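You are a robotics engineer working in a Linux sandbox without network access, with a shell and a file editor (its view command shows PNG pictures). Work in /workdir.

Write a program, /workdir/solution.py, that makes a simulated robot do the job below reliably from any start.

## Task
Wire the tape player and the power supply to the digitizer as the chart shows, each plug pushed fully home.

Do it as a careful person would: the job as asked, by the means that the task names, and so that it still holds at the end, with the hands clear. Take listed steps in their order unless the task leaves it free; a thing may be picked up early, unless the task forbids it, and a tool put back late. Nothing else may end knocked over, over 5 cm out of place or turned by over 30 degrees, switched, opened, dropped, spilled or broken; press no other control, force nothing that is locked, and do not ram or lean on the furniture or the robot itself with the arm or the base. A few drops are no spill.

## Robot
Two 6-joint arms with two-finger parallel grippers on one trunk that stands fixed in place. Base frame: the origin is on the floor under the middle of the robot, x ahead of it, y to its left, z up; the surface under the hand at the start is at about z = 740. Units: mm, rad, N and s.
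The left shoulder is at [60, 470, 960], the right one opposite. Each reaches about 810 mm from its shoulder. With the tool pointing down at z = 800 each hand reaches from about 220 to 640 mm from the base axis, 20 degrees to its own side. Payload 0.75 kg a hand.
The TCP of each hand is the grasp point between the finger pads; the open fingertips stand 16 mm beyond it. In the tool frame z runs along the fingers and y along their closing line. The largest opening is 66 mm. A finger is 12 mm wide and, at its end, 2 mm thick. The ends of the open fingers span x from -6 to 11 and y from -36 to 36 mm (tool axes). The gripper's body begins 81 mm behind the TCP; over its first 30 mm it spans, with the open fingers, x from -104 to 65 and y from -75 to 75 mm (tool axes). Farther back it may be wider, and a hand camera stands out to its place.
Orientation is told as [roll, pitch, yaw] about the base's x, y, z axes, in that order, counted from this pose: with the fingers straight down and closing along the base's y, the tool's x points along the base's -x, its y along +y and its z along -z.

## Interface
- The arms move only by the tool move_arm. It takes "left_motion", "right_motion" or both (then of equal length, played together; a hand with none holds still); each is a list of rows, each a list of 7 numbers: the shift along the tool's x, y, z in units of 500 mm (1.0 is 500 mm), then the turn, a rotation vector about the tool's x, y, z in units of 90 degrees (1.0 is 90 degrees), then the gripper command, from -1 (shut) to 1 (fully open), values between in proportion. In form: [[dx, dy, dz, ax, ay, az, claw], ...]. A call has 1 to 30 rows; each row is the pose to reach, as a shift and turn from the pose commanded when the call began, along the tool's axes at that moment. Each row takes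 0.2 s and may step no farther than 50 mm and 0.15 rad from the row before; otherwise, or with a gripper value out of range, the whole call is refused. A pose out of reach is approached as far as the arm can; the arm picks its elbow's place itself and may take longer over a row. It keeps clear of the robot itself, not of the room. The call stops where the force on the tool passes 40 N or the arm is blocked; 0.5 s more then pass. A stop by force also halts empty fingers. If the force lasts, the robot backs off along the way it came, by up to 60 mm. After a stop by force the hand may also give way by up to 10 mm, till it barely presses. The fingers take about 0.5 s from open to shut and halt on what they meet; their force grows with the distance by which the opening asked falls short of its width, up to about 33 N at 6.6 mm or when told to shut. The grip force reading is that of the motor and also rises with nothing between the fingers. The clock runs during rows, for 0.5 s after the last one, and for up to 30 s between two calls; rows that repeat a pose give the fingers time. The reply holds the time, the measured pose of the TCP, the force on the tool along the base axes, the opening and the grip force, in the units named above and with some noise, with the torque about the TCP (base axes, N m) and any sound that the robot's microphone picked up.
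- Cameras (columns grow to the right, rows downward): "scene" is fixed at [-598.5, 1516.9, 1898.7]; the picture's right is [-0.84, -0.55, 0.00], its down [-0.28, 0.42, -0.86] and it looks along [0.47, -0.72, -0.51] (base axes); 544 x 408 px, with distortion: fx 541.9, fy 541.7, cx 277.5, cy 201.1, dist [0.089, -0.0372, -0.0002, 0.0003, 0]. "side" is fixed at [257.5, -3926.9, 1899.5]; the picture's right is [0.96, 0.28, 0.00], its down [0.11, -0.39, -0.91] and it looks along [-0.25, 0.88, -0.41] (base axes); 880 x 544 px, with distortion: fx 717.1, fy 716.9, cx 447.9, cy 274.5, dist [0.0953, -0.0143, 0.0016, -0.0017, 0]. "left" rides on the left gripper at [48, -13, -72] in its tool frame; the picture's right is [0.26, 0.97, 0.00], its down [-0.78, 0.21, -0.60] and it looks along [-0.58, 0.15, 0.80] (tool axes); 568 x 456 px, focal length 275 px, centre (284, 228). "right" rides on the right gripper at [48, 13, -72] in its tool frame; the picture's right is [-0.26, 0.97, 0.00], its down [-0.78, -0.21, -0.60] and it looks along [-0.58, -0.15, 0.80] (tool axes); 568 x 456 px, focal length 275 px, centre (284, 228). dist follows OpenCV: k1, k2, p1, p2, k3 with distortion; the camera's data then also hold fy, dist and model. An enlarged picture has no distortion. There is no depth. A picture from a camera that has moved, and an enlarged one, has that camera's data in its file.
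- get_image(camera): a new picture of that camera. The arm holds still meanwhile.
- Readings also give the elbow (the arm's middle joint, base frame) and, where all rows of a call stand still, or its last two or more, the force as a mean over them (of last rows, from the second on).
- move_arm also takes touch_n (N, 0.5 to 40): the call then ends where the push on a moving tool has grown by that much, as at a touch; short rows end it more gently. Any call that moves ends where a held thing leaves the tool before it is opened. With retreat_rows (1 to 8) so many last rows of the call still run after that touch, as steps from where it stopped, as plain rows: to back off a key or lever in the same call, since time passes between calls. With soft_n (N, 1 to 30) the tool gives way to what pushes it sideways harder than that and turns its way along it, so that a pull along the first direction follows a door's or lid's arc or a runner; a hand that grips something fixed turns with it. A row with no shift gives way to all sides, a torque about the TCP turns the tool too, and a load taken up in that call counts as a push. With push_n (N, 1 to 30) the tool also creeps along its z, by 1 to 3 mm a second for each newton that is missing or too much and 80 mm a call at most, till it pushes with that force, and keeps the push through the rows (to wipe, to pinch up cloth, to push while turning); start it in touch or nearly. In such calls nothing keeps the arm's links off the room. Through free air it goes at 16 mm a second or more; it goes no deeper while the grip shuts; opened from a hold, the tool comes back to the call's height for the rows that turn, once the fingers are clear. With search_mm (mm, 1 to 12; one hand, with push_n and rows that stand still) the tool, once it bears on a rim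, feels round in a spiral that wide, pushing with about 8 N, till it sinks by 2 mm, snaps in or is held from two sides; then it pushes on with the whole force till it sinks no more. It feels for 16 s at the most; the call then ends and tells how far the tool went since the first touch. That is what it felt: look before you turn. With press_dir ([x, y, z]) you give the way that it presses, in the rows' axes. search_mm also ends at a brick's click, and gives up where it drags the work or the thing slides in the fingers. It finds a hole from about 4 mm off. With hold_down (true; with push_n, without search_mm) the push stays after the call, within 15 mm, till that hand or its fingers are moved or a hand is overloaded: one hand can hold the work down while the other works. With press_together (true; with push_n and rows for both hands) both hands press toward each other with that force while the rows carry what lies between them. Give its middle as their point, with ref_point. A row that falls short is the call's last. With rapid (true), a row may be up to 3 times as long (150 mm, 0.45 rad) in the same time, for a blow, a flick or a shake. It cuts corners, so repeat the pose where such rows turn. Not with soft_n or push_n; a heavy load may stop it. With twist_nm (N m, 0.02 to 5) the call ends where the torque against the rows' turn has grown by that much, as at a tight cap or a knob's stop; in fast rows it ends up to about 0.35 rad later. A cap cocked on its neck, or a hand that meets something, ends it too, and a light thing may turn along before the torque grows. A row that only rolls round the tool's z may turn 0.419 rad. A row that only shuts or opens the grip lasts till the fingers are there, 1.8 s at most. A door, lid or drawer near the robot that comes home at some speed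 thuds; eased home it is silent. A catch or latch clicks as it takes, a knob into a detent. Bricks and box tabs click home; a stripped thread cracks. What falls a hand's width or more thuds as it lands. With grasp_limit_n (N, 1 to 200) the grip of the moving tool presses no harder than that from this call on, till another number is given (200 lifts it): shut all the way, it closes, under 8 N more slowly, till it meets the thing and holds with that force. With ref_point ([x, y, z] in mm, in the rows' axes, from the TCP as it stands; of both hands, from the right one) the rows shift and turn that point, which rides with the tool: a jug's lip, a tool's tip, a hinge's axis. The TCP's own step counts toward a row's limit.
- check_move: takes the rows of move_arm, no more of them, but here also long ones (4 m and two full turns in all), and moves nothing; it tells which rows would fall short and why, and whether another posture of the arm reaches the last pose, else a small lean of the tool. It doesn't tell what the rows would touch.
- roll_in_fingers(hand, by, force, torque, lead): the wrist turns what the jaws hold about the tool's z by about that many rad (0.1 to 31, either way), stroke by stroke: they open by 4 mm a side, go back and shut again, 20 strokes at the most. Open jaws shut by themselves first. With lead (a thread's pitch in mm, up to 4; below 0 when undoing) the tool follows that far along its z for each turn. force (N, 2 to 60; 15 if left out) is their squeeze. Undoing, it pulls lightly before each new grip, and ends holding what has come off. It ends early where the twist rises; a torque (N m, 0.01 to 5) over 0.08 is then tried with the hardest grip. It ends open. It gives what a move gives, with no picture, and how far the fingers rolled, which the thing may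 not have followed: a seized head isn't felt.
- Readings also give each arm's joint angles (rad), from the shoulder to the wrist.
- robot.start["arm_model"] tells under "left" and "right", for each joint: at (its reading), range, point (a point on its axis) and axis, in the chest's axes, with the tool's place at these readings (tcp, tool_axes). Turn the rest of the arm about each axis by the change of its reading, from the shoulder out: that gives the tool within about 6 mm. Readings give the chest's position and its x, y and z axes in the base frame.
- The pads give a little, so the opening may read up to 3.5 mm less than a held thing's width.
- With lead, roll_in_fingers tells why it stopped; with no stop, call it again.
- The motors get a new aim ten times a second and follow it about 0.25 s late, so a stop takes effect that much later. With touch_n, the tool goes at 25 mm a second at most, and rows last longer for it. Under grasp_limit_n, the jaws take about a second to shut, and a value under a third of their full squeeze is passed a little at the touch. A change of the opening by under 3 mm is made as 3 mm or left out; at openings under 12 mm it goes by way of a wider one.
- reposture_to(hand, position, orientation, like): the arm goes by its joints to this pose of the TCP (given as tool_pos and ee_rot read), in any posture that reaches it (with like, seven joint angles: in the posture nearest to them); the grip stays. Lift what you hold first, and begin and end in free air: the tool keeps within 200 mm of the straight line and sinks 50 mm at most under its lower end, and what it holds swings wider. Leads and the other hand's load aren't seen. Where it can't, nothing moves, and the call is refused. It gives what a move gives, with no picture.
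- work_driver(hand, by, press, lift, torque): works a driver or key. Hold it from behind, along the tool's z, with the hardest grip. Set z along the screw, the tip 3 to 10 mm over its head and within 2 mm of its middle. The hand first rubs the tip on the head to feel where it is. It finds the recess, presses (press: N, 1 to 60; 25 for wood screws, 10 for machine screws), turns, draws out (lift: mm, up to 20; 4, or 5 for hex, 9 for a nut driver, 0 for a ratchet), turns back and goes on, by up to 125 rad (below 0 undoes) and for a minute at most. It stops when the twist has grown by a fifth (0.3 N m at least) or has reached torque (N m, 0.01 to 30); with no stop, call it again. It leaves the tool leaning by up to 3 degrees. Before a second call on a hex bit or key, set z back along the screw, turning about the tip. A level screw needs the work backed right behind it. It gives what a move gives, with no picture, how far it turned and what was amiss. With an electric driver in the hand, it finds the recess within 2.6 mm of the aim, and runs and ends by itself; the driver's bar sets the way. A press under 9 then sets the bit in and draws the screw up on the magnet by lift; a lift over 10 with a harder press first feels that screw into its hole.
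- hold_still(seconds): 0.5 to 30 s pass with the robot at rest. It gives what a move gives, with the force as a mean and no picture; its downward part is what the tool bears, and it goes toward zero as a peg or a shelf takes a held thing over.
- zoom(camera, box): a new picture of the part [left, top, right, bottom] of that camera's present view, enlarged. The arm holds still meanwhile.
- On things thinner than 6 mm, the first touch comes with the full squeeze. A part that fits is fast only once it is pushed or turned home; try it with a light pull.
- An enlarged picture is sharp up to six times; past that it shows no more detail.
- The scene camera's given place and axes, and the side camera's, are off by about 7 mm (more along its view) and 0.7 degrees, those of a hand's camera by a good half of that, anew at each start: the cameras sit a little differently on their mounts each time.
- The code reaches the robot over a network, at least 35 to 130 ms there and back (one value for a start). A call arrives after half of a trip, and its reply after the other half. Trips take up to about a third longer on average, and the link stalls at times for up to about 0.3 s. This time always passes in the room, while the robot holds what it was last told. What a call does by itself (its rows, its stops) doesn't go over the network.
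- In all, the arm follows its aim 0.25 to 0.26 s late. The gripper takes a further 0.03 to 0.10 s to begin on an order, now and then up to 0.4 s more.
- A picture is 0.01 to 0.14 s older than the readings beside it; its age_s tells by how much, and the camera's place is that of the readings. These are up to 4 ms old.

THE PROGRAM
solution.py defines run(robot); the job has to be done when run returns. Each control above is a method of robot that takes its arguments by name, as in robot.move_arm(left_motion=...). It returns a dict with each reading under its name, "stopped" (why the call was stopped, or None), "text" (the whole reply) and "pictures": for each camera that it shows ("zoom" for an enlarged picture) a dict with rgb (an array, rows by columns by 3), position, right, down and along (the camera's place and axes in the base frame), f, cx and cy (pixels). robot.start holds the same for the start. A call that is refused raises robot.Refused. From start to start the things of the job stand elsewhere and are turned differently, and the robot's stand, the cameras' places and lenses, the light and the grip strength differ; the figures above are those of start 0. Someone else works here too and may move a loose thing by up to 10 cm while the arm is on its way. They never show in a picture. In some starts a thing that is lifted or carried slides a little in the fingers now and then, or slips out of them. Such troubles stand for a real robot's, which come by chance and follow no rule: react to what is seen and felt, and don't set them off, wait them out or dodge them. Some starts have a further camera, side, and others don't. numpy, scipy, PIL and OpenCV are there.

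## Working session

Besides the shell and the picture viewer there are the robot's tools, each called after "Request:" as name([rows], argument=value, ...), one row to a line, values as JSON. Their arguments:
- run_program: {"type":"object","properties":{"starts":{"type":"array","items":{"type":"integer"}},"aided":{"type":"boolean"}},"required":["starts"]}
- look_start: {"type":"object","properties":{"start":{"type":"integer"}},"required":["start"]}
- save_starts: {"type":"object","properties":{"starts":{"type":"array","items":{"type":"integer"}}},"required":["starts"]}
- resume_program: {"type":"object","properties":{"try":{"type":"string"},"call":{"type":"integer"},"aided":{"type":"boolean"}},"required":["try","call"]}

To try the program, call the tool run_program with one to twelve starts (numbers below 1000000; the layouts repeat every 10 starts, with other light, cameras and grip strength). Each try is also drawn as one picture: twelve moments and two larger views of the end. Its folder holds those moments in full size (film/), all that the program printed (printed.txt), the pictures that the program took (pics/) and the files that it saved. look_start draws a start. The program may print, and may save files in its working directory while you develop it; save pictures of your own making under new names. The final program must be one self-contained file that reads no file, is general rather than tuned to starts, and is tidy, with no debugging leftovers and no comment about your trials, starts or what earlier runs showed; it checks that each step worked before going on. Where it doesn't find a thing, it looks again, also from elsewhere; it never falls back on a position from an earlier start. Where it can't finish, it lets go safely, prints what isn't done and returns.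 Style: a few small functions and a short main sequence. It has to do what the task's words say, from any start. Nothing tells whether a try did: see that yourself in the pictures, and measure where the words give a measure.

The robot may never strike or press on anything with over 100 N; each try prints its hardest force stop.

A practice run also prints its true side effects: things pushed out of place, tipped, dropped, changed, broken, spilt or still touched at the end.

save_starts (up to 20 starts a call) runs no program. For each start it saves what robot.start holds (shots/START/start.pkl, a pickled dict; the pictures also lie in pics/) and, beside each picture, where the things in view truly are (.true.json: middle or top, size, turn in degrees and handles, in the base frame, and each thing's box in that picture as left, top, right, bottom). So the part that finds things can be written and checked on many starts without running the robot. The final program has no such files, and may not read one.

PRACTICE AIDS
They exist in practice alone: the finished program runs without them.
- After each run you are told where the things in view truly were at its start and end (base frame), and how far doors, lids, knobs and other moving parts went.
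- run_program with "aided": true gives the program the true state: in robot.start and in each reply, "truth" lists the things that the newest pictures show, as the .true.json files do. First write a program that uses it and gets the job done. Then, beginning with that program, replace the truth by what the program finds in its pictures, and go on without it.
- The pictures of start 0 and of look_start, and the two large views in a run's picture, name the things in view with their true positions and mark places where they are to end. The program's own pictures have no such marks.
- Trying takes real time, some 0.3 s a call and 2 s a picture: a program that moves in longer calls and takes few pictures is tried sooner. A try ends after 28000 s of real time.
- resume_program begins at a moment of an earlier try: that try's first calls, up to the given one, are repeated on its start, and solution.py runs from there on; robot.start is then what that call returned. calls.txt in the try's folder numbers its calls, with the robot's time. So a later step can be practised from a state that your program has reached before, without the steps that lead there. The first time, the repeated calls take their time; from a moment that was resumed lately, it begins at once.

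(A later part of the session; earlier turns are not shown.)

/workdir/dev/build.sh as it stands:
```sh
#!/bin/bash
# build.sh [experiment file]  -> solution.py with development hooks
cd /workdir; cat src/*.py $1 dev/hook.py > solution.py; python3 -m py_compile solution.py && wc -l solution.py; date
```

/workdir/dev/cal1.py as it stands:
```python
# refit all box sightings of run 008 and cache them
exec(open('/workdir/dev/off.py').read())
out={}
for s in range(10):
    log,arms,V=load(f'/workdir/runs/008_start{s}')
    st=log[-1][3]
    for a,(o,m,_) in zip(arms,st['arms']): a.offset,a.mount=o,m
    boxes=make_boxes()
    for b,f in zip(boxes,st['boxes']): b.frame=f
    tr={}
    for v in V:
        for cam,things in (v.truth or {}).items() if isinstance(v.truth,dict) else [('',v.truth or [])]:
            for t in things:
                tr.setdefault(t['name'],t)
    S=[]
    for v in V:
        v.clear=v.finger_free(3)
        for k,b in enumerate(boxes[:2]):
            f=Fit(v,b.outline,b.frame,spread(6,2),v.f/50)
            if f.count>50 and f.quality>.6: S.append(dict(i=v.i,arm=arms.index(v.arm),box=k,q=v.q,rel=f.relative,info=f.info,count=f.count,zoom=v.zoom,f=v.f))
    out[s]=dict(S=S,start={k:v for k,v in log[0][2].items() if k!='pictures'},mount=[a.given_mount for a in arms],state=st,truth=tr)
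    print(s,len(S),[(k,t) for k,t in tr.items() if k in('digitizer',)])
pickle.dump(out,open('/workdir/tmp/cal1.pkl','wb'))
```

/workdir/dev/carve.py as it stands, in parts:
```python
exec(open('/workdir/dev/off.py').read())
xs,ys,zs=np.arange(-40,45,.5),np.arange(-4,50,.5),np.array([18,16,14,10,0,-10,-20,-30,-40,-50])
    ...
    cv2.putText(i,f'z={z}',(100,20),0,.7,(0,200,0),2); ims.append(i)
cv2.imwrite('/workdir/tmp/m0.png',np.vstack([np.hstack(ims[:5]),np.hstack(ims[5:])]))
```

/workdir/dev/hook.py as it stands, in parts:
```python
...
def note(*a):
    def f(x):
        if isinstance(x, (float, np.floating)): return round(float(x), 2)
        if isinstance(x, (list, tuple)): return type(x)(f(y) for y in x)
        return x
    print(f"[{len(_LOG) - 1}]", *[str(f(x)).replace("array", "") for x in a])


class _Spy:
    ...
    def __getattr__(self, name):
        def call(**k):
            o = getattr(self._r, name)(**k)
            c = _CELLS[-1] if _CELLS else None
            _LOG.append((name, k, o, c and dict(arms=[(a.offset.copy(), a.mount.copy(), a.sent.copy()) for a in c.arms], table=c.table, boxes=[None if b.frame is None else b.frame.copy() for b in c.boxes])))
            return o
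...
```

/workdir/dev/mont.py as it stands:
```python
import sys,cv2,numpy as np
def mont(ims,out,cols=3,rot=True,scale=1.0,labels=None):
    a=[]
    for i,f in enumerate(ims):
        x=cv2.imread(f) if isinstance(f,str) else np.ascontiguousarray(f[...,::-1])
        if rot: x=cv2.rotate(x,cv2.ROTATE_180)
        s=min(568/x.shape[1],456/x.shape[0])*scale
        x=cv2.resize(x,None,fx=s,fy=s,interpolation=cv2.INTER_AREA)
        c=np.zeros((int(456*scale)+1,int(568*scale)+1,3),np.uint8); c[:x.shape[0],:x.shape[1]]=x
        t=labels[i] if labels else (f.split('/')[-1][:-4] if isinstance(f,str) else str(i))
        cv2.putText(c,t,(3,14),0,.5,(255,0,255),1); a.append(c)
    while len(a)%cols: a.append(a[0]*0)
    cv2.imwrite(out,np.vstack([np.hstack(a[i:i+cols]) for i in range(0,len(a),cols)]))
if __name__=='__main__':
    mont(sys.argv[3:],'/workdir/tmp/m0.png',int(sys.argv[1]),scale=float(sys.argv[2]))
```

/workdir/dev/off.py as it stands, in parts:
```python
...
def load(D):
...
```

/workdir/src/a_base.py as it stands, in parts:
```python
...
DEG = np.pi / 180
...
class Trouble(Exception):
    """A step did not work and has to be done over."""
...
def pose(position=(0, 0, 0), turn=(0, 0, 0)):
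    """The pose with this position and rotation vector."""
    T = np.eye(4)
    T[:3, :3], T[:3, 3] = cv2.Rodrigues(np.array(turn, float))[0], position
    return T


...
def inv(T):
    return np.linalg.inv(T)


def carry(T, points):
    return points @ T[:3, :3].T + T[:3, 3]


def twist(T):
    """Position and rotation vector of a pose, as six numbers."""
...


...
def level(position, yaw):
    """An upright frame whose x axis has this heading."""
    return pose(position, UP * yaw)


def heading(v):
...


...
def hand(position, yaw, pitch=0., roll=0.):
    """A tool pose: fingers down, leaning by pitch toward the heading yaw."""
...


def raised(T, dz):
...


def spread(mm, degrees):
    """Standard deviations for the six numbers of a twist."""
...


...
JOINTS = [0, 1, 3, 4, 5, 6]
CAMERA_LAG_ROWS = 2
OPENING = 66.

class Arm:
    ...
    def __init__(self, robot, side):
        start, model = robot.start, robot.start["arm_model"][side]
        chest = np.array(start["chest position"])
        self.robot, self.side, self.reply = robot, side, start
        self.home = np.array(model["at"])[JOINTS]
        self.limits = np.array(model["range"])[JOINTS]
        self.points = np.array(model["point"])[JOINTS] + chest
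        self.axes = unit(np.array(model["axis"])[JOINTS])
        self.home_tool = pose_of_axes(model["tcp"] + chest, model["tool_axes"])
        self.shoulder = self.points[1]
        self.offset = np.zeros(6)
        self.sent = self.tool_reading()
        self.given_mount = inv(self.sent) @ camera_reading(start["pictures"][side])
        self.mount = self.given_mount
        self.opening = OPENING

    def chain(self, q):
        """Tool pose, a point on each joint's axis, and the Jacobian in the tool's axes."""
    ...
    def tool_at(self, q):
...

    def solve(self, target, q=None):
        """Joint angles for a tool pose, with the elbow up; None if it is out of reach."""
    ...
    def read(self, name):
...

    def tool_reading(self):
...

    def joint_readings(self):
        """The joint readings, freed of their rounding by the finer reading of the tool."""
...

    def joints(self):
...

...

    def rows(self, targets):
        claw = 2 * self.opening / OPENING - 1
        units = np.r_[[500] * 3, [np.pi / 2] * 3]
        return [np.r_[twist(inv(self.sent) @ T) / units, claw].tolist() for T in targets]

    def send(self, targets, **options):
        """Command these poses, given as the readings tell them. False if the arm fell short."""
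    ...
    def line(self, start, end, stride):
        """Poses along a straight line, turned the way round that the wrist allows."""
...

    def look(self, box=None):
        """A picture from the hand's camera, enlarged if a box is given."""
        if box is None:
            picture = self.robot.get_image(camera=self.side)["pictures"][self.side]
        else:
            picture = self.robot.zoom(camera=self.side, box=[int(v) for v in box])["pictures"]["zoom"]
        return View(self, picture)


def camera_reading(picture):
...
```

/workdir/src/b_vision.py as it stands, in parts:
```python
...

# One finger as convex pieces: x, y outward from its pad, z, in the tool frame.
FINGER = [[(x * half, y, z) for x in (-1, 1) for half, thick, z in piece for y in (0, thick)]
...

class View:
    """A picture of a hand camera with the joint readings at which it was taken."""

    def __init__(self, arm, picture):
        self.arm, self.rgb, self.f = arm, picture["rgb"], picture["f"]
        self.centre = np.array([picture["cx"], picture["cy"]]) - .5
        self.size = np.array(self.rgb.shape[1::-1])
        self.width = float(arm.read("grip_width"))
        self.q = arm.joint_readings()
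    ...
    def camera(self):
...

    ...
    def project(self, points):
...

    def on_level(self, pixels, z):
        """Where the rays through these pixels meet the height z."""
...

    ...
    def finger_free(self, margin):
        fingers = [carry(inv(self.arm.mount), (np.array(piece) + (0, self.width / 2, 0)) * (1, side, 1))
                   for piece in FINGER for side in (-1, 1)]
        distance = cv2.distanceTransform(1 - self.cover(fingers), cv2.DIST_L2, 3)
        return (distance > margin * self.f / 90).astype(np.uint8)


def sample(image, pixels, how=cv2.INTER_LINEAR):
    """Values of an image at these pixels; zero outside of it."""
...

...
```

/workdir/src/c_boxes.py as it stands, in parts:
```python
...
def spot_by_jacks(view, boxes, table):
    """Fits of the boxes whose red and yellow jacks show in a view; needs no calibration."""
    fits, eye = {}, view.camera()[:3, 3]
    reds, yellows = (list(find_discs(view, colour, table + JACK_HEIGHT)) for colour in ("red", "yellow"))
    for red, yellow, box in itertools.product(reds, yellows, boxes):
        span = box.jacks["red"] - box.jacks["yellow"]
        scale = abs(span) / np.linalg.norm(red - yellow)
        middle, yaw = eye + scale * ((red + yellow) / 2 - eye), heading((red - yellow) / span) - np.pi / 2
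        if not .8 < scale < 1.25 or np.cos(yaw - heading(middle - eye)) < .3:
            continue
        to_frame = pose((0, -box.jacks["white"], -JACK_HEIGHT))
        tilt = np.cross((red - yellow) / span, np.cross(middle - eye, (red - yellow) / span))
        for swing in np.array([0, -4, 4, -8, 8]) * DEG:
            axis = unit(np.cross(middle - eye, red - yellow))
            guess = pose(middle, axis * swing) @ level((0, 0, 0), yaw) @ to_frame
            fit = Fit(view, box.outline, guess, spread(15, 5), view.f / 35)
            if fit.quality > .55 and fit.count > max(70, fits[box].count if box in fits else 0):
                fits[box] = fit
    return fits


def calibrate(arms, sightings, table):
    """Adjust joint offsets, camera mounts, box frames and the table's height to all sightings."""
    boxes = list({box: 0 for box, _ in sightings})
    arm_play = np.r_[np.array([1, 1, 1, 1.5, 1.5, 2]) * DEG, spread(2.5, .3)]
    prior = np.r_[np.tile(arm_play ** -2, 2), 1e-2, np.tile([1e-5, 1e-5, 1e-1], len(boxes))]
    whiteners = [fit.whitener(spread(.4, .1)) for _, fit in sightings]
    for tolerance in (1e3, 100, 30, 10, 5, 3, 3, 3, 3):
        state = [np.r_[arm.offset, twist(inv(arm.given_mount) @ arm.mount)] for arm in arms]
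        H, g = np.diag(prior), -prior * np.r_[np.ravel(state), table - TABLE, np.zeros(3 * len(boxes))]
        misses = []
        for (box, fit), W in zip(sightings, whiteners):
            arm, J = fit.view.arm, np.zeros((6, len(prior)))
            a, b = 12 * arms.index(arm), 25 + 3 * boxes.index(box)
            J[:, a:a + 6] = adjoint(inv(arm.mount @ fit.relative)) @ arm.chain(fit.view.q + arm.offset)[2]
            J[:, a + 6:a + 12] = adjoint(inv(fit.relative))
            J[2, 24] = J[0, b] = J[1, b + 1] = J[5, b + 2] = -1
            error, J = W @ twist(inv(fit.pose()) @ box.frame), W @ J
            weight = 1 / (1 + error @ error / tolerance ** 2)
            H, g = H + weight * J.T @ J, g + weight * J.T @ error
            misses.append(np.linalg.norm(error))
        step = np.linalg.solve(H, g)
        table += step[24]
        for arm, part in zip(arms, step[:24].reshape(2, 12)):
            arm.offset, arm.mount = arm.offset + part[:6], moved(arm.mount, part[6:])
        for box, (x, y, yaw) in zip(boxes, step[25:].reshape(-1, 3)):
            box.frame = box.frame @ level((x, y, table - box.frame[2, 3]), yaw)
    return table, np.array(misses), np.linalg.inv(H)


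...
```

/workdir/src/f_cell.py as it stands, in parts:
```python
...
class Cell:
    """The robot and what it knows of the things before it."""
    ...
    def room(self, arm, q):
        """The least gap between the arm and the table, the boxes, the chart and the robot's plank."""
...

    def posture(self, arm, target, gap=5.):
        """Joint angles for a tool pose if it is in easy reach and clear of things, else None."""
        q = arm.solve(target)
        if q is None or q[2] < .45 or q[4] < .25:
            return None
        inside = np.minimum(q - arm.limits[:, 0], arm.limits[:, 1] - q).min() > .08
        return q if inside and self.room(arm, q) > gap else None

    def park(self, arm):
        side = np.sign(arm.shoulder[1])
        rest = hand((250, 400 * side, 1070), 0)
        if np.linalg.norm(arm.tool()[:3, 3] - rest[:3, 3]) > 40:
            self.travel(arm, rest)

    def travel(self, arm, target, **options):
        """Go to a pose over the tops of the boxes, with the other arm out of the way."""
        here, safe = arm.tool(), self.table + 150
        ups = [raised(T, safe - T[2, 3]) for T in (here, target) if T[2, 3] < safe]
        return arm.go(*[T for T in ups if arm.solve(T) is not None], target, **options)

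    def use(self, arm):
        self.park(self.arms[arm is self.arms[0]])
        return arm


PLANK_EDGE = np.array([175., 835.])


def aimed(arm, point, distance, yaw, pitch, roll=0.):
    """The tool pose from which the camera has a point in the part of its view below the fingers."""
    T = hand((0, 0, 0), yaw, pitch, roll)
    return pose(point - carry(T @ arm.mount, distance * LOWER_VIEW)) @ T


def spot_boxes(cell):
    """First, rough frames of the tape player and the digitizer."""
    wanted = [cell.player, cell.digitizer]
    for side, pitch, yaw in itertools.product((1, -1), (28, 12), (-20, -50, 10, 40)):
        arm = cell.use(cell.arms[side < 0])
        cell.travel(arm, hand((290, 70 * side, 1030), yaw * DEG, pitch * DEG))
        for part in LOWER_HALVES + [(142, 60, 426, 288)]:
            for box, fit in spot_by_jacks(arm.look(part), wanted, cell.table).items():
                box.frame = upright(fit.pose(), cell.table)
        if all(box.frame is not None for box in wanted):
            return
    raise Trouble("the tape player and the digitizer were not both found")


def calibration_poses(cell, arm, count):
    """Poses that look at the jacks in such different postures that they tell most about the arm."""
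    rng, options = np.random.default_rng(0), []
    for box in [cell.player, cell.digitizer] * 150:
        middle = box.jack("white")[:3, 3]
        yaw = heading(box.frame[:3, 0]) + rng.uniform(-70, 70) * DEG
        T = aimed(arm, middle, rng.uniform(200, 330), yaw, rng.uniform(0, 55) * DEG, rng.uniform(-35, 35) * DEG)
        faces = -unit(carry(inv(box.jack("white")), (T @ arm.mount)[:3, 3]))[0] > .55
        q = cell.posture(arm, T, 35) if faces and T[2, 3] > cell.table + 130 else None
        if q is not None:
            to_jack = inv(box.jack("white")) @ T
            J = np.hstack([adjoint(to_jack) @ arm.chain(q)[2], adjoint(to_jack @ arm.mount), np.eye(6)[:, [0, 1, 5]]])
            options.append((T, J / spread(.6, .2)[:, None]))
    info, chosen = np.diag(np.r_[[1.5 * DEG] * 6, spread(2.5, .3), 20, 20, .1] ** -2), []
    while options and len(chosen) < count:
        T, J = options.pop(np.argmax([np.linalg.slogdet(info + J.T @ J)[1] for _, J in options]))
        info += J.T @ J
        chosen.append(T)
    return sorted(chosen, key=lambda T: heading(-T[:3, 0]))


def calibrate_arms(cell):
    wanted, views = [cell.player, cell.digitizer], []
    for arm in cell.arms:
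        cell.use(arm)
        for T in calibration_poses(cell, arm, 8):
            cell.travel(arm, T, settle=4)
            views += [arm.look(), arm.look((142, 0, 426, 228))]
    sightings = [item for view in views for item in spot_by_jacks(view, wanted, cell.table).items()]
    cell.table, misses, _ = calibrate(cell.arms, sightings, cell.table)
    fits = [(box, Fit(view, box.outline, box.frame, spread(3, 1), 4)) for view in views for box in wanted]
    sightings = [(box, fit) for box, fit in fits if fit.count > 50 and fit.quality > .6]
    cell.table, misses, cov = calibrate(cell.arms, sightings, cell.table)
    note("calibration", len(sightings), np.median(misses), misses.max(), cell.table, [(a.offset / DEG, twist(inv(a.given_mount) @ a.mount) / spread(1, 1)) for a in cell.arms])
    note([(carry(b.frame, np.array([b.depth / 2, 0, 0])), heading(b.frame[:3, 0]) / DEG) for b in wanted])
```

```bash
cd /workdir && sed -n '/^def run/,$p' runs/007_start0/solution.py | head -60; head -c 5000 runs/007_start0/printed.txt
```

```text
def run(robot):
    import io, contextlib
    r = Rec(robot); h = 'right'; K = Kin(robot.start, h)
    def go(h, *a, **k):
        with contextlib.redirect_stdout(io.StringIO()): return r.go(h, *a, **k)
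    go('left', [330, 450, 1000], ori(0))
    p0 = np.array([420., -80, 830]); R = ori(0, 25)
    go(h, p0, R); r.call('hold_still', seconds=20)
    q0 = K.ik(p0, R, K.at)
    def series(name, f, n=12):
        Q = []
        for i in range(n):
            o = f(i); Q.append(np.r_[1000 * (K.ik(*r.pose(h), q0) - K.ik(*r.cmd[h], q0)), o[h + '_force']])
        Q = np.array(Q); print(name, 'mean', Q.mean(0), 'std', Q.std(0)); print('    ', np.round(Q[:, 3:6].T).astype(int).tolist())
    series('zero', lambda i: go(h, p0, R, hold=2))
    series('0.001mm', lambda i: go(h, p0 + [.001 * (i % 2), 0, 0], R, hold=0))
    series('0.001mm hold', lambda i: go(h, p0 + [.001 * (i % 2), 0, 0], R, hold=5))
    series('0.1mm', lambda i: go(h, p0 + [.1 * (i % 2), 0, 0], R, hold=5))
    series('1mm', lambda i: go(h, p0 + [1 * (i % 2), 0, 0], R, hold=5))
    series('10mm', lambda i: go(h, p0 + [10 * (i % 2), 0, 0], R, hold=5))
    series('rot 1mrad', lambda i: go(h, p0, R @ rv([0, 0, .001 * (i % 2)]), hold=5))
    series('rot 20mrad', lambda i: go(h, p0, R @ rv([0, 0, .02 * (i % 2)]), hold=5))
    series('zero', lambda i: go(h, p0, R, hold=2))
    def dither(i, amp=np.array([6, 40, 14, 8, 10, 10]) / 1e3, n=14):
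        rows = []
        for k in range(n + 2):
            p, Rk, _ = K.fk(q0 + amp * max(0, 1 - k / n) * (-1) ** (k + i))
            rows.append([float(x) for x in np.r_[R.T @ (p - p0) / 500, lg(R.T @ Rk) / (np.pi / 2), 1]])
        return r.call('move_arm', right_motion=rows)
    series('dither', dither)
    for j in range(6):
        q = q0.copy(); q[j] += .1
        go(h, *K.fk(q)[:2], hold=0); s = [1000 * (K.ik(*r.pose(h), q0) - q)[j]]
        for i in range(4):
            r.call('hold_still', seconds=.5); s.append(1000 * (K.ik(*r.pose(h), q0) - q)[j])
        go(h, p0, R, hold=0); s.append(1000 * (K.ik(*r.pose(h), q0) - q0)[j])
        for i in range(4):
            r.call('hold_still', seconds=.5); s.append(1000 * (K.ik(*r.pose(h), q0) - q0)[j])
        print('step', j, np.array(s))
zero mean [ 4.3 -4.1 -2.9  1.3  4.5  1.5 -0.9 -1.4  1.1] std [0.3 0.9 0.7 0.8 0.9 1.2 0.4 0.6 0.6]
     [[2, 2, 2, 2, 2, 1, 1, 1, 1, 0, 0, 0], [5, 5, 5, 5, 5, 3, 3, 3, 6, 5, 5, 5], [0, 0, 0, 0, 0, 2, 2, 2, 2, 3, 3, 3]]
0.001mm mean [ 4.2 -2.8 -3.6  2.7  5.7  0.5 -0.6 -1.2  1.1] std [0.3 0.3 0.5 1.  0.8 1.2 0.4 0.5 0.5]
     [[0, 0, 3, 3, 3, 3, 3, 3, 3, 3, 3, 3], [6, 6, 7, 7, 7, 7, 5, 5, 5, 5, 5, 5], [3, 3, 1, 1, 1, 1, -1, -1, -1, 0, 0, -1]]
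0.001mm hold mean [ 4.8 -0.2 -4.9  1.9  6.4  1.3 -0.2 -0.8  0.7] std [0.2 0.8 0.4 0.5 0.8 0.7 0.6 0.5 0.5]
     [[3, 2, 2, 2, 2, 2, 2, 2, 2, 1, 1, 1], [5, 8, 7, 7, 7, 7, 6, 6, 6, 6, 6, 5], [0, 1, 1, 1, 1, 1, 2, 2, 2, 2, 2, 2]]
0.1mm mean [ 3.3  1.4 -4.2  1.2  4.4  2.1 -0.4 -0.5  0.3] std [1.1 0.5 0.7 0.8 0.8 0.8 1.  1.7 0.7]
     [[1, 1, 2, 1, 1, 1, 1, 1, 1, 1, 1, 3], [5, 6, 6, 5, 4, 4, 4, 4, 4, 4, 3, 4], [3, 2, 1, 2, 2, 2, 3, 3, 2, 3, 3, 0]]
1mm mean [ 0.1  2.5 -3.5  1.9  4.1 -0.1 -0.9 -0.5  0.4] std [0.9 0.9 1.8 1.  0.9 1.3 1.  1.6 0.6]
     [[3, 2, 2, 1, 3, 2, 3, 2, 3, 0, 1, 1], [6, 4, 4, 3, 4, 4, 5, 4, 5, 3, 3, 3], [1, 2, -1, 2, -2, 1, -2, 1, -2, 1, -2, 0]]
10mm mean [-1.  -0.6 -2.   0.9  1.4 -1.  -1.1 -1.8  0.6] std [2.7 7.9 6.2 3.  3.  4.3 4.2 5.8 0.5]
     [[2, -4, 3, -2, 5, 1, 3, -1, 3, -3, 5, -1], [3, -3, 3, -2, 4, 2, 6, -1, 4, -3, 4, 1], [-3, 5, -3, 2, -7, -1, -4, 2, -3, 5, -8, 2]]
rot 1mrad mean [-2.2  8.6 -7.3  4.4  5.2 -5.5  2.2  2.6 -0.1] std [1.  0.8 2.2 0.4 1.8 2.  1.3 1.6 0.5]
     [[5, 5, 4, 4, 4, 5, 4, 5, 5, 4, 4, 3], [7, 7, 7, 5, 6, 6, 6, 5, 5, 4, 3, 1], [-8, -7, -6, -8, -7, -8, -2, -5, -4, -4, -3, -5]]
rot 20mrad mean [-0.4  6.6 -2.6  2.1  2.7  1.2  0.   0.2 -0.3] std [0.5 0.3 1.4 2.1 2.7 6.8 1.4 2.3 0.4]
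     [[3, 1, 3, 4, 1, 0, -2, 3, 0, 6, 4, 3], [1, -2, 1, 0, -1, 3, 5, 3, 4, 5, 6, 7], [-4, 2, -1, 0, 11, 1, 12, -4, 8, -12, 7, -5]]
zero mean [-0.4  4.8 -1.4  4.   0.2 -0.1  1.4  2.6 -0.4] std [0.5 0.4 0.8 1.3 0.7 1.2 0.6 1.1 0.6]
     [[2, 2, 2, 5, 5, 5, 5, 5, 5, 5, 5, 5], [2, 1, 1, 0, 0, 0, 0, 0, 0, 0, 0, -1], [2, 2, 2, -1, -1, -1, -1, -1, -1, -1, -1, -1]]
Traceback (most recent call last):
  File "solution.py", line 108, in run
    series('dither', dither)
    ~~~~~~^^^^^^^^^^^^^^^^^^
  File "solution.py", line 91, in series
    o = f(i); Q.append(np.r_[1000 * (K.ik(*r.pose(h), q0) - K.ik(*r.cmd[h], q0)), o[h + '_force']])
  File "solution.py", line 107, in dither
    return r.call('move_arm', right_motion=rows)
           ~~~~~~^^^^^^^^^^^^^^^^^^^^^^^^^^^^^^^
  File "solution.py", line 16, in call
    o = getattr(s.r, name)(**k); s.log.append((name, k, o))
Refused: row 2 steps farther than a row can; nothing moved
```

```bash
cd /workdir && python3 - <<'E'
import re
s=open('src/a_base.py').read()
a=s.index('    def rows(self, targets):'); b=s.index('    def look(self, box=None):')
s=s[:a]+'''    def send(self, path, **options):
        """Command these joint angles, a row each. False if the arm fell short."""
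        units = np.r_[[500] * 3, [np.pi / 2] * 3]
        for i in range(0, len(path), 30):
            start = inv(self.tool_at(self.aim))
            rows = [np.r_[twist(start @ self.tool_at(q - self.offset)) / units, 2 * self.opening / OPENING - 1].tolist()
                    for q in path[i:i + 30]]
            self.reply = self.robot.move_arm(**{f"{self.side}_motion": rows}, **options)
            if self.reply["stopped"] or "out of reach" in self.reply["text"]:
                self.aim = self.joint_readings()
                return False
            self.aim = path[i:i + 30][-1] - self.offset
        return True

    def follow(self, postures, stride=40., settle=2, **options):
        """Command a smooth way through these joint angles, at most stride mm a row."""
        corners = np.array([self.aim + self.offset, *postures])
        fine = np.vstack([corners[:1]] + [np.linspace(a, b, 9)[1:] for a, b in zip(corners, corners[1:])])
        tools = [self.tool_at(q) for q in fine]
        steps = [twist(inv(a) @ b).reshape(2, 3) for a, b in zip(tools, tools[1:])]
        length = np.r_[0, np.cumsum((np.linalg.norm(steps, axis=2) / (stride, .13)).max(axis=1) + 1e-6)]
        times = np.linspace(0, 1, int(1.5 * length[-1]) + 2)[1:]
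        way = np.r_[3 * times ** 2 - 2 * times ** 3, [1] * settle] * length[-1]
        return self.send(np.transpose([np.interp(way, length, angles) for angles in fine.T]), **options)

    def reposture(self, q):
        """Let the robot find its own way to these joint angles."""
        T = self.tool_at(q - self.offset)
        turn = Rotation.from_matrix((T @ pose(turn=(0, np.pi, 0)))[:3, :3]).as_euler("xyz")
        self.reply = self.robot.reposture_to(hand=self.side, position=T[:3, 3].tolist(), orientation=turn.tolist(),
                                             like=np.insert(q - self.offset, 2, 0).tolist())
        self.aim = self.joint_readings() if self.reply["stopped"] else q - self.offset

'''+s[b:]
s=s.replace('''        self.sent = self.tool_reading()
        self.given_mount = inv(self.sent) @ camera_reading(start["pictures"][side])
''','''        self.aim = self.joint_readings()
        self.given_mount = inv(self.tool_reading()) @ camera_reading(start["pictures"][side])
''').replace("CAMERA_LAG_ROWS = 2\n","")
open('src/a_base.py','w').write(s)
s=open('src/b_vision.py').read()
a=s.index('# One finger'); b=s.index('class View')
s=s[:a]+'''# Sections of a finger in the tool frame: z, least and most x, least and most y outward from its pad.
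FINGER = [(15, -2, 8.3, .5, 2), (-30, -18, 15, 4.7, 25), (-42, -23, 21, 5.7, 36), (-62, -30, 24, 7, 40)]
FINGER_PIECES = np.array([[(x, y, z) for z, *sides in pair for x in sides[:2] for y in sides[2:]]
                          for pair in zip(FINGER, FINGER[1:])])


'''+s[b:]
s=s.replace('''(np.array(piece) + (0, self.width / 2, 0)) * (1, side, 1))
                   for piece in FINGER for''','''(piece + (0, self.width / 2, 0)) * (1, side, 1))
                   for piece in FINGER_PIECES for''')
open('src/b_vision.py','w').write(s)
s=open('src/c_boxes.py').read()
s=s.replace("        tilt = np.cross((red - yellow) / span, np.cross(middle - eye, (red - yellow) / span))\n","")
s=s.replace("arm_play = np.r_[np.array([1, 1, 1, 1.5, 1.5, 2]) * DEG, spread(2.5, .3)]","arm_play = np.r_[np.array([1, 1, 1, 1.5, 1.5, 2.5]) * DEG, spread((2.5, 2.5, 6), .4)]")
open('src/c_boxes.py','w').write(s)
s=open('dev/hook.py').read().replace("a.sent.copy()","a.aim.copy()")
open('dev/hook.py','w').write(s)
s=open('src/f_cell.py').read()
a=s.index('    def posture(self'); b=s.index('PLANK_EDGE = ')
s=s[:a]+'''    def posture(self, arm, target, gap=5.):
        """Joint angles for a tool pose if it is in easy reach and clear of things, else None."""
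        q = arm.solve(target)
        if q is None or q[2] < .45 or q[4] < .4:
            return None
        inside = np.minimum(q - arm.limits[:, 0], arm.limits[:, 1] - q).min() > .08
        return q if inside and self.room(arm, q) > gap else None

    def way_room(self, arm, postures):
        return min(self.room(arm, q) for a, b in zip(postures, postures[1:]) for q in np.linspace(a, b, 8))

    def travel(self, arm, q, **options):
        """Go to these joint angles, by a higher way if the direct one is not free."""
        def lifted(q):
            up = arm.solve(raised(arm.tool_at(q), max(0, self.table + 150 - arm.tool_at(q)[2, 3])), q)
            return q if up is None or up[2] < .3 else up

        def tucked(q):
            return np.r_[q[0], TUCKED, q[5]]
        a, b = lifted(arm.joints()), lifted(q)
        direct = self.digitizer.frame is None or self.way_room(arm, [a, b]) > min(25, self.room(arm, a) - 1, self.room(arm, b) - 1)
        arm.follow([a, b, q] if direct else [a, tucked(a), tucked(b), b, q], **options)
        if np.abs(arm.joints() - q).max() > .12:
            raise Trouble(f"the {arm.side} arm did not get through")

    def park(self, arm):
        rest = arm.solve(hand((250, 400 * np.sign(arm.shoulder[1]), 1070), 0))
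        if np.abs(arm.joints() - rest).max() > .1:
            self.travel(arm, rest)
            arm.reposture(rest)

    def use(self, arm):
        self.park(self.arms[arm is self.arms[0]])
        return arm


TUCKED = (-.35, 1.9, 0, 1.3)
'''+s[b:]
s=s.replace("cell.travel(arm, hand((290, 70 * side, 1030), yaw * DEG, pitch * DEG))","cell.travel(arm, arm.solve(hand((290, 70 * side, 1030), yaw * DEG, pitch * DEG)))")
s=s.replace("options.append((T, J /","options.append((q, J /").replace("        T, J = options.pop","        q, J = options.pop").replace("chosen.append(T)","chosen.append(q)").replace("sorted(chosen, key=lambda T: heading(-T[:3, 0]))","sorted(chosen, key=lambda q: q[5])")
s=s.replace("for T in calibration_poses(cell, arm, 8):\n            cell.travel(arm, T, settle=4)","for q in calibration_poses(cell, arm, 8):\n            cell.travel(arm, q)")
s=s.replace("spread(2.5, .3), 20","spread((2.5, 2.5, 6), .4), 20")
open('src/f_cell.py','w').write(s)
E
cat > dev/x2.py <<'E'
def truths(cell, name):
    return [t for t in cell.truth if t["name"] == name]
def run(robot):
    cell = Cell(robot)
    cell.truth = robot.start["truth"]
    for arm in cell.arms: cell.park(arm)
    spot_boxes(cell)
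    calibrate_arms(cell)
    seen = set()
    for t in cell.truth:
        if not t["name"].endswith("plug"): continue
        c = np.array(t["centre"]); arm = cell.arms[int(c[1] < 80)]
        for dyaw, pitch in itertools.product((0, 180), (-25, -15, 0)):
            q = cell.posture(arm, aimed(arm, c, 150, (t["yaw"] + dyaw) * DEG, pitch * DEG))
            if q is not None: break
        else: continue
        cell.travel(cell.use(arm), q)
        v = arm.look(); p = v.project(c)
        arm.look(np.clip([p[0] - 70, p[1] - 56, p[0] + 70, p[1] + 56], 0, 567))
    # servo probes
    rng = np.random.default_rng(1)
    for arm in cell.arms:
        side = np.sign(arm.shoulder[1])
        q0 = arm.solve(hand((380, 100 * side, 900), 0, 20 * DEG))
        cell.travel(cell.use(arm), q0); arm.reposture(q0)
        J = arm.chain(q0)[2]
        for name, amp, n, rep in (("a", (8, 40, 14, 8, 10, 10), 10, 1), ("b", (8, 40, 14, 8, 10, 10), 10, 2), ("c", (12, 45, 20, 12, 14, 14), 20, 1)):
            E = []
            for i in range(8):
                q = q0 + rng.normal(0, .01, 6)
                arm.follow([q], settle=0)
                arm.send([q + np.array(amp) / 1e3 * max(0, 1 - k / n) * (-1) ** (k + i) for k in range(n + 2) for _ in range(rep)])
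                E.append((q - arm.joints()) * 1e3)
            note(arm.side, name, np.mean(E, 0), np.std(E, 0), np.std(np.array(E) @ J[:3].T / 1e3, 0))
        for rep in range(2):
          for d in (1, -1):
            E = []
            for i in range(14):
                q = arm.aim + arm.offset + d * np.array([3, 6, 3, 3, 3, 3]) / 1e3
                arm.follow([q], settle=rep * 2); E.append((q - arm.joints()) * 1e3)
            note(arm.side, "ramp", d, np.mean(E[7:], 0), np.std(E[7:], 0))
E
dev/build.sh dev/x2.py
```

```text
695 solution.py
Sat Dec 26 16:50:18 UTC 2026
```

Request:
run_program(starts=[0,3], aided=true)

```text
start 0: the program crashed; ended at 208 s after 110 calls; force stops 0; side effects: none; picture: runs/009_start0/film.png
truly, at the start (base frame, mm): yellow lead middle [413.0, 141.0, 743.0]; yellow plug middle [440.0, 354.0, 746.0], turned -7.0 degrees; yellow plug middle [384.0, -71.0, 746.0], turned 172.0 degrees; white lead middle [366.0, 146.0, 743.0]; white plug middle [393.0, 388.0, 746.0], turned -7.0 degrees; white plug middle [328.0, -94.0, 747.0], turned 173.0 degrees; red lead middle [339.0, 120.0, 743.0]; red plug middle [309.0, 402.0, 746.0], turned 11.0 degrees; red plug middle [369.0, -163.0, 746.0], turned 12.0 degrees; black lead middle [435.0, -137.0, 743.0]; black plug middle [423.0, 55.0, 746.0], turned -179.0 degrees; black plug middle [447.0, -328.0, 746.0], turned 174.0 degrees; digitizer middle [559.0, -66.0, 777.0], turned -88.0 degrees; power supply middle [576.0, -305.0, 777.0], turned -106.0 degrees
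truly, at the end (base frame, mm): yellow lead middle [413.0, 141.0, 743.0]; yellow plug middle [440.0, 354.0, 746.0], turned -7.0 degrees; yellow plug middle [384.0, -71.0, 746.0], turned 172.0 degrees; white lead middle [366.0, 146.0, 743.0]; white plug middle [393.0, 388.0, 746.0], turned -7.0 degrees; white plug middle [328.0, -94.0, 747.0], turned 173.0 degrees; red lead middle [339.0, 120.0, 743.0]; red plug middle [309.0, 402.0, 746.0], turned 11.0 degrees; red plug middle [369.0, -163.0, 746.0], turned 12.0 degrees; black lead middle [435.0, -137.0, 743.0]; black plug middle [423.0, 55.0, 746.0], turned -179.0 degrees; black plug middle [447.0, -328.0, 746.0], turned 174.0 degrees; digitizer middle [559.0, -66.0, 777.0], turned -88.0 degrees; tape player middle [619.0, 282.0, 785.0], turned -83.0 degrees; power supply middle [576.0, -305.0, 777.0], turned -106.0 degrees
[60] calibration 45 2.7 6.63 740.88 [(([-0. ,  0.2, -0.3, -0.5,  1.4,  0.1]), ([-0.4, -0.7,  0.6,  0.1,  0. ,  0. ])), (([ 0.6,  0.1, -0.1, -1. , -0.3, -2.6]), ([ 2.8, -0.3, -1.3,  0.3,  0.3,  0. ]))]
[60] [(([616.1, 284.6, 740.9]), 7.07), (([558.1, -64.3, 740.9]), 2.25)]
Traceback (most recent call last):
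  File "solution.py", line 693, in run
    _run(_Spy(robot))
    ~~~~^^^^^^^^^^^^^
  File "solution.py", line 643, in run
    arm.send([q + np.array(amp) / 1e3 * max(0, 1 - k / n) * (-1) ** (k + i) for k in range(n + 2) for _ in range(rep)])
    ~~~~~~~~^^^^^^^^^^^^^^^^^^^^^^^^^^^^^^^^^^^^^^^^^^^^^^^^^^^^^^^^^^^^^^^^^^^^^^^^^^^^^^^^^^^^^^^^^^^^^^^^^^^^^^^^^^^
  File "solution.py", line 176, in send
    self.reply = self.robot.move_arm(**{f"{self.side}_motion": rows}, **options)
                 ~~~~~~~~~~~~~~~~~~~^^^^^^^^^^^^^^^^^^^^^^^^^^^^^^^^^^^^^^^^^^^^
  File "solution.py", line 676, in call
    o = getattr(self._r, name)(**k)
Refused: row 2 steps farther than a row can; nothing moved

start 3: the program crashed; ended at 270 s after 136 calls; force stops 0; side effects: none; picture: runs/009_start3/film.png
truly, at the start (base frame, mm): yellow lead middle [551.0, 146.0, 746.0]; yellow plug middle [716.0, 274.0, 746.0], turned -48.0 degrees; yellow plug middle [353.0, 89.0, 748.0], turned 105.0 degrees; white lead middle [413.0, 109.0, 743.0]; white plug middle [624.0, 232.0, 747.0], turned -71.0 degrees; white plug middle [205.0, -19.0, 746.0], turned 123.0 degrees; red lead middle [469.0, 135.0, 744.0]; red plug middle [688.0, 314.0, 746.0], turned 131.0 degrees; red plug middle [274.0, -64.0, 746.0], turned -31.0 degrees; black lead middle [361.0, 22.0, 744.0]; black plug middle [451.0, 189.0, 746.0], turned 143.0 degrees; black plug middle [281.0, -151.0, 746.0], turned -27.0 degrees; digitizer middle [496.0, -163.0, 777.0], turned -130.0 degrees; power supply middle [326.0, -291.0, 777.0], turned -143.0 degrees; wiring chart middle [531.0, -434.0, 882.0], turned -140.0 degrees
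truly, at the end (base frame, mm): yellow lead middle [551.0, 146.0, 746.0]; yellow plug middle [716.0, 274.0, 746.0], turned -48.0 degrees; yellow plug middle [353.0, 89.0, 748.0], turned 105.0 degrees; white lead middle [413.0, 109.0, 743.0]; white plug middle [624.0, 232.0, 747.0], turned -71.0 degrees; white plug middle [205.0, -19.0, 746.0], turned 123.0 degrees; red lead middle [469.0, 135.0, 744.0]; red plug middle [688.0, 314.0, 746.0], turned 131.0 degrees; red plug middle [274.0, -64.0, 746.0], turned -31.0 degrees; black lead middle [361.0, 22.0, 744.0]; black plug middle [451.0, 189.0, 746.0], turned 143.0 degrees; black plug middle [281.0, -151.0, 746.0], turned -27.0 degrees; digitizer middle [496.0, -163.0, 777.0], turned -130.0 degrees; power supply middle [326.0, -291.0, 777.0], turned -143.0 degrees; wiring chart middle [531.0, -434.0, 882.0], turned -140.0 degrees; tape player middle [792.0, 26.0, 785.0], turned -127.0 degrees
[59] calibration 47 4.43 10.02 740.21 [(([-0.2,  0.5, -1.2,  0.7, -0.9,  1.7]), ([-1.9, -0. ,  0.8,  0.4, -0.3, -0.2])), (([-0.5, -0.2, -0.1,  1.4, -1.6,  3.3]), ([-1.2,  2.4,  8.3,  0.2, -0.4, -0.1]))]
[59] [(([800.7,  24.8, 740.2]), -36.66), (([ 504.8, -163.2,  740.2]), -40.43)]
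[118] left a [ -0.5 -24.   -6.2  -1.1  -0.5  -1.5] [0.8 4.9 1.6 1.5 0.9 3.2] [0.9 0.5 2.2]
[134] left b [  0.9 -23.1  -6.6  -1.3   0.5   1.1] [0.8 1.7 2.1 1.1 3.2 2.7] [0.5 0.4 0.9]
Traceback (most recent call last):
  File "solution.py", line 693, in run
    _run(_Spy(robot))
    ~~~~^^^^^^^^^^^^^
  File "solution.py", line 643, in run
    arm.send([q + np.array(amp) / 1e3 * max(0, 1 - k / n) * (-1) ** (k + i) for k in range(n + 2) for _ in range(rep)])
    ~~~~~~~~^^^^^^^^^^^^^^^^^^^^^^^^^^^^^^^^^^^^^^^^^^^^^^^^^^^^^^^^^^^^^^^^^^^^^^^^^^^^^^^^^^^^^^^^^^^^^^^^^^^^^^^^^^^
  File "solution.py", line 176, in send
    self.reply = self.robot.move_arm(**{f"{self.side}_motion": rows}, **options)
                 ~~~~~~~~~~~~~~~~~~~^^^^^^^^^^^^^^^^^^^^^^^^^^^^^^^^^^^^^^^^^^^^
  File "solution.py", line 676, in call
    o = getattr(self._r, name)(**k)
Refused: row 2 steps farther than a row can; nothing moved
```

```bash
cd /workdir && cat > dev/x3.py <<'E'
def run(robot):
    cell = Cell(robot)
    for arm in cell.arms: cell.park(arm)
    out = []
    for arm, P in zip(cell.arms, ((450, 150, 900), (450, -50, 900))):
        q0 = arm.solve(hand(P, 0, 20 * DEG))
        cell.travel(cell.use(arm), q0); arm.reposture(q0)
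        for settle, step in ((0, 1), (2, 1), (2, .4)):
          for d in (1, -1):
            E = []
            for i in range(14):
                q = arm.aim + arm.offset + d * np.array([3, 6, 3, 3, 3, 3]) / 1e3 * (step if i > 3 else 3)
                arm.follow([q], settle=settle); E.append((q - arm.joints()) * 1e3); out.append((arm.side, settle, step, d, q, arm.joints()))
            note(arm.side, settle, step, d, np.mean(E[5:], 0), np.std(E[5:], 0))
    _pickle.dump(out, open("ramp.pkl", "wb"))
E
dev/build.sh dev/x3.py; sed -e 's/for s in range(10):/for s in (0,3):/; s/008_start/009_start/; s/cal1.pkl/cal9.pkl/' dev/cal1.py > tmp/cal1b.py; python3 tmp/cal1b.py >/dev/null
```

```text
669 solution.py
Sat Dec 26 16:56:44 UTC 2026
```

Request:
run_program(starts=[3,17])

```text
start 3: the program ran to its end; ended at 211 s after 178 calls; force stops 0; side effects: none; picture: runs/010_start3/film.png
truly, at the start (base frame, mm): yellow lead middle [551.0, 146.0, 746.0]; yellow plug middle [716.0, 274.0, 746.0], turned -48.0 degrees; yellow plug middle [353.0, 89.0, 748.0], turned 105.0 degrees; white lead middle [413.0, 109.0, 743.0]; white plug middle [624.0, 232.0, 747.0], turned -71.0 degrees; white plug middle [205.0, -19.0, 746.0], turned 123.0 degrees; red lead middle [469.0, 135.0, 744.0]; red plug middle [688.0, 314.0, 746.0], turned 131.0 degrees; red plug middle [274.0, -64.0, 746.0], turned -31.0 degrees; black lead middle [361.0, 22.0, 744.0]; black plug middle [451.0, 189.0, 746.0], turned 143.0 degrees; black plug middle [281.0, -151.0, 746.0], turned -27.0 degrees; digitizer middle [496.0, -163.0, 777.0], turned -130.0 degrees; power supply middle [326.0, -291.0, 777.0], turned -143.0 degrees; wiring chart middle [531.0, -434.0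, 882.0], turned -140.0 degrees
truly, at the end (base frame, mm): yellow lead middle [551.0, 146.0, 746.0]; yellow plug middle [716.0, 274.0, 746.0], turned -48.0 degrees; yellow plug middle [353.0, 89.0, 748.0], turned 105.0 degrees; white lead middle [413.0, 109.0, 743.0]; white plug middle [624.0, 232.0, 747.0], turned -71.0 degrees; white plug middle [205.0, -19.0, 746.0], turned 123.0 degrees; red lead middle [469.0, 135.0, 744.0]; red plug middle [688.0, 314.0, 746.0], turned 131.0 degrees; red plug middle [274.0, -64.0, 746.0], turned -31.0 degrees; black lead middle [361.0, 22.0, 744.0]; black plug middle [451.0, 189.0, 746.0], turned 143.0 degrees; black plug middle [281.0, -151.0, 746.0], turned -27.0 degrees; digitizer middle [496.0, -163.0, 777.0], turned -130.0 degrees; power supply middle [326.0, -291.0, 777.0], turned -143.0 degrees; tape player middle [792.0, 26.0, 785.0], turned -127.0 degrees; wiring chart middle [531.0, -434.0, 882.0], turned -140.0 degrees
[20] left 0 1 1 [ 2.5 -2.1 -0.1  0.7  3.3  1.8] [1.2 1.4 2.3 1.7 2.7 1.9]
[34] left 0 1 -1 [ -0.5 -46.  -10.8  -5.5  -2.4   0.8] [1.2 1.3 1.3 2.9 1.9 3.2]
[48] left 2 1 1 [ 3.3 -4.4  0.1 -0.5  2.9  2.5] [1.1 1.4 1.  1.6 2.4 1.5]
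[62] left 2 1 -1 [ -1.3 -46.8  -7.5  -3.8  -2.5   0.6] [1.4 1.5 2.  1.2 2.5 1.9]
[76] left 2 0.4 1 [ 3.2 -4.5 -2.5 -1.1  3.4  3.5] [0.7 1.4 1.2 1.7 2.2 2.5]
[90] left 2 0.4 -1 [ -0.3 -47.1  -7.5  -3.2  -2.2  -0.4] [0.9 1.4 0.7 1.9 1.2 2.3]
[108] right 0 1 1 [ 3.1 -6.1 -0.9  1.1  3.   2.9] [0.8 2.  1.6 2.2 2.3 1.2]
[122] right 0 1 -1 [ -3.2 -49.6 -10.8  -3.6  -5.4  -3. ] [0.6 1.3 1.9 2.7 1.9 2.1]
[136] right 2 1 1 [ 3.1 -5.6 -3.8  1.2  2.9  1.5] [1.  2.5 1.4 2.2 3.3 1.5]
[150] right 2 1 -1 [ -1.9 -47.8 -10.9  -3.6  -1.1  -2.7] [0.8 2.2 2.3 2.5 2.9 2.1]
[164] right 2 0.4 1 [ 4.5 -7.7 -4.1  1.6  0.9  4.4] [1.1 2.  1.7 1.2 3.4 2.3]
[178] right 2 0.4 -1 [ -1.1 -48.1  -8.3  -3.2  -2.9  -1. ] [0.8 1.2 0.9 1.6 2.8 0.9]

start 17: the program ran to its end; ended at 211 s after 178 calls; force stops 0; side effects: none; picture: runs/010_start17/film.png
truly, at the start (base frame, mm): yellow lead middle [478.0, 220.0, 743.0]; yellow plug middle [459.0, 433.0, 746.0], turned 5.0 degrees; yellow plug middle [495.0, 7.0, 746.0], turned -176.0 degrees; white lead middle [307.0, -21.0, 743.0]; white plug middle [316.0, 223.0, 746.0], turned -2.0 degrees; white plug middle [296.0, -265.0, 746.0], turned 177.0 degrees; red lead middle [423.0, 87.0, 743.0]; red plug middle [429.0, 369.0, 746.0], turned 176.0 degrees; red plug middle [475.0, -185.0, 746.0], turned 25.0 degrees; black lead middle [399.0, -123.0, 743.0]; black plug middle [427.0, 67.0, 746.0], turned 172.0 degrees; black plug middle [371.0, -312.0, 746.0], turned -1.0 degrees; digitizer middle [600.0, -69.0, 777.0], turned -88.0 degrees; power supply middle [583.0, -289.0, 777.0], turned -91.0 degrees
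truly, at the end (base frame, mm): yellow lead middle [478.0, 220.0, 743.0]; yellow plug middle [459.0, 433.0, 746.0], turned 5.0 degrees; yellow plug middle [495.0, 7.0, 746.0], turned -176.0 degrees; white lead middle [307.0, -21.0, 743.0]; white plug middle [316.0, 223.0, 746.0], turned -2.0 degrees; white plug middle [296.0, -265.0, 746.0], turned 177.0 degrees; red lead middle [423.0, 87.0, 743.0]; red plug middle [429.0, 369.0, 746.0], turned 176.0 degrees; red plug middle [475.0, -185.0, 746.0], turned 25.0 degrees; black lead middle [399.0, -123.0, 743.0]; black plug middle [427.0, 67.0, 746.0], turned 172.0 degrees; black plug middle [371.0, -312.0, 746.0], turned -1.0 degrees; digitizer middle [600.0, -69.0, 777.0], turned -88.0 degrees; power supply middle [583.0, -289.0, 777.0], turned -91.0 degrees; tape player middle [659.0, 260.0, 785.0], turned -93.0 degrees; wiring chart middle [839.0, -192.0, 882.0], turned -85.0 degrees
[20] left 0 1 1 [ 3.  -4.1  0.5  0.3  3.7  2.9] [1.5 1.5 1.2 3.2 3.3 4.2]
[34] left 0 1 -1 [ -2.3 -46.6  -8.2  -3.   -5.2   0.9] [1.4 1.4 2.5 2.1 1.8 2.6]
[48] left 2 1 1 [ 2.6 -6.1  2.4  1.7  2.2  3. ] [1.  1.6 1.8 3.2 1.6 2.9]
[62] left 2 1 -1 [ -2.6 -46.6  -8.3  -2.8  -3.3  -1.8] [1.4 1.4 1.3 2.2 2.4 2.1]
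[76] left 2 0.4 1 [ 2.8 -5.4 -0.9  0.5  2.9  2.8] [0.8 2.3 0.9 2.7 2.  2.3]
[90] left 2 0.4 -1 [ -1.3 -45.9  -7.   -1.6  -3.6  -1.1] [1.2 1.4 0.9 2.  2.7 1.2]
[108] right 0 1 1 [ 2.4 -5.3 -1.5  1.2  4.3  2.4] [1.  2.9 4.6 2.8 2.7 1.8]
[122] right 0 1 -1 [ -1.2 -47.2 -14.7  -3.7  -2.5  -1. ] [0.8 1.8 1.9 2.  3.2 1.6]
[136] right 2 1 1 [ 3.3 -6.2  0.2  0.6  2.6  3.1] [1.  1.4 2.4 2.5 2.8 2.4]
[150] right 2 1 -1 [ -1.6 -51.2  -6.7  -4.1  -5.2  -2. ] [1.1 1.9 1.8 2.1 2.6 1.7]
[164] right 2 0.4 1 [ 2.7 -6.2 -4.2  1.5  0.4  0.8] [0.9 1.9 1.6 2.4 1.7 0.9]
[178] right 2 0.4 -1 [ -1.8 -47.5  -9.8  -3.   -2.1  -1.6] [1.2 2.3 1.6 2.7 2.7 1.8]
```

```bash
cd /workdir && cat > tmp/a3.py <<'E'
exec(open('/workdir/dev/off.py').read())
ims=[]
for s in (0,3):
    log,arms,V=load(f'/workdir/runs/009_start{s}'); st=log[-1][3]
    for a,(o,m,_) in zip(arms,st['arms']): a.offset,a.mount=o,m
    T=[t for t in log[0][2]['truth'] if t['name'].endswith('plug')]
    for v in V:
        if v.i>60 and v.zoom:
            c=v.on_level(v.size/2,746.5); t=min(T,key=lambda t:np.linalg.norm(c-t['centre']))
            F=level(c+(0,0,st['table']-740),(t['yaw']+90)*DEG)
            g=np.stack(np.meshgrid(np.arange(-40,40,.125),np.arange(-16,16,.125),[0]),-1)[:,:,0]
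            im=sample(v.rgb,v.project(carry(F,g))); im=(255*(im/255.)**.8).astype(np.uint8)
            for x in range(0,640,40): cv2.line(im,(x,0),(x,12),(255,0,255)); 
            cv2.putText(im,f"{s} {t['size']} {carry(inv(F),v.camera()[:3,3]).round()}",(5,250),0,.5,(255,0,255))
            ims.append(im[...,::-1])
while len(ims)%3: ims.append(ims[0]*0)
cv2.imwrite('/workdir/tmp/m0.png',np.vstack([np.hstack(ims[i:i+3]) for i in range(0,len(ims),3)]))
E
python3 tmp/a3.py
```

```text
(no output)
```

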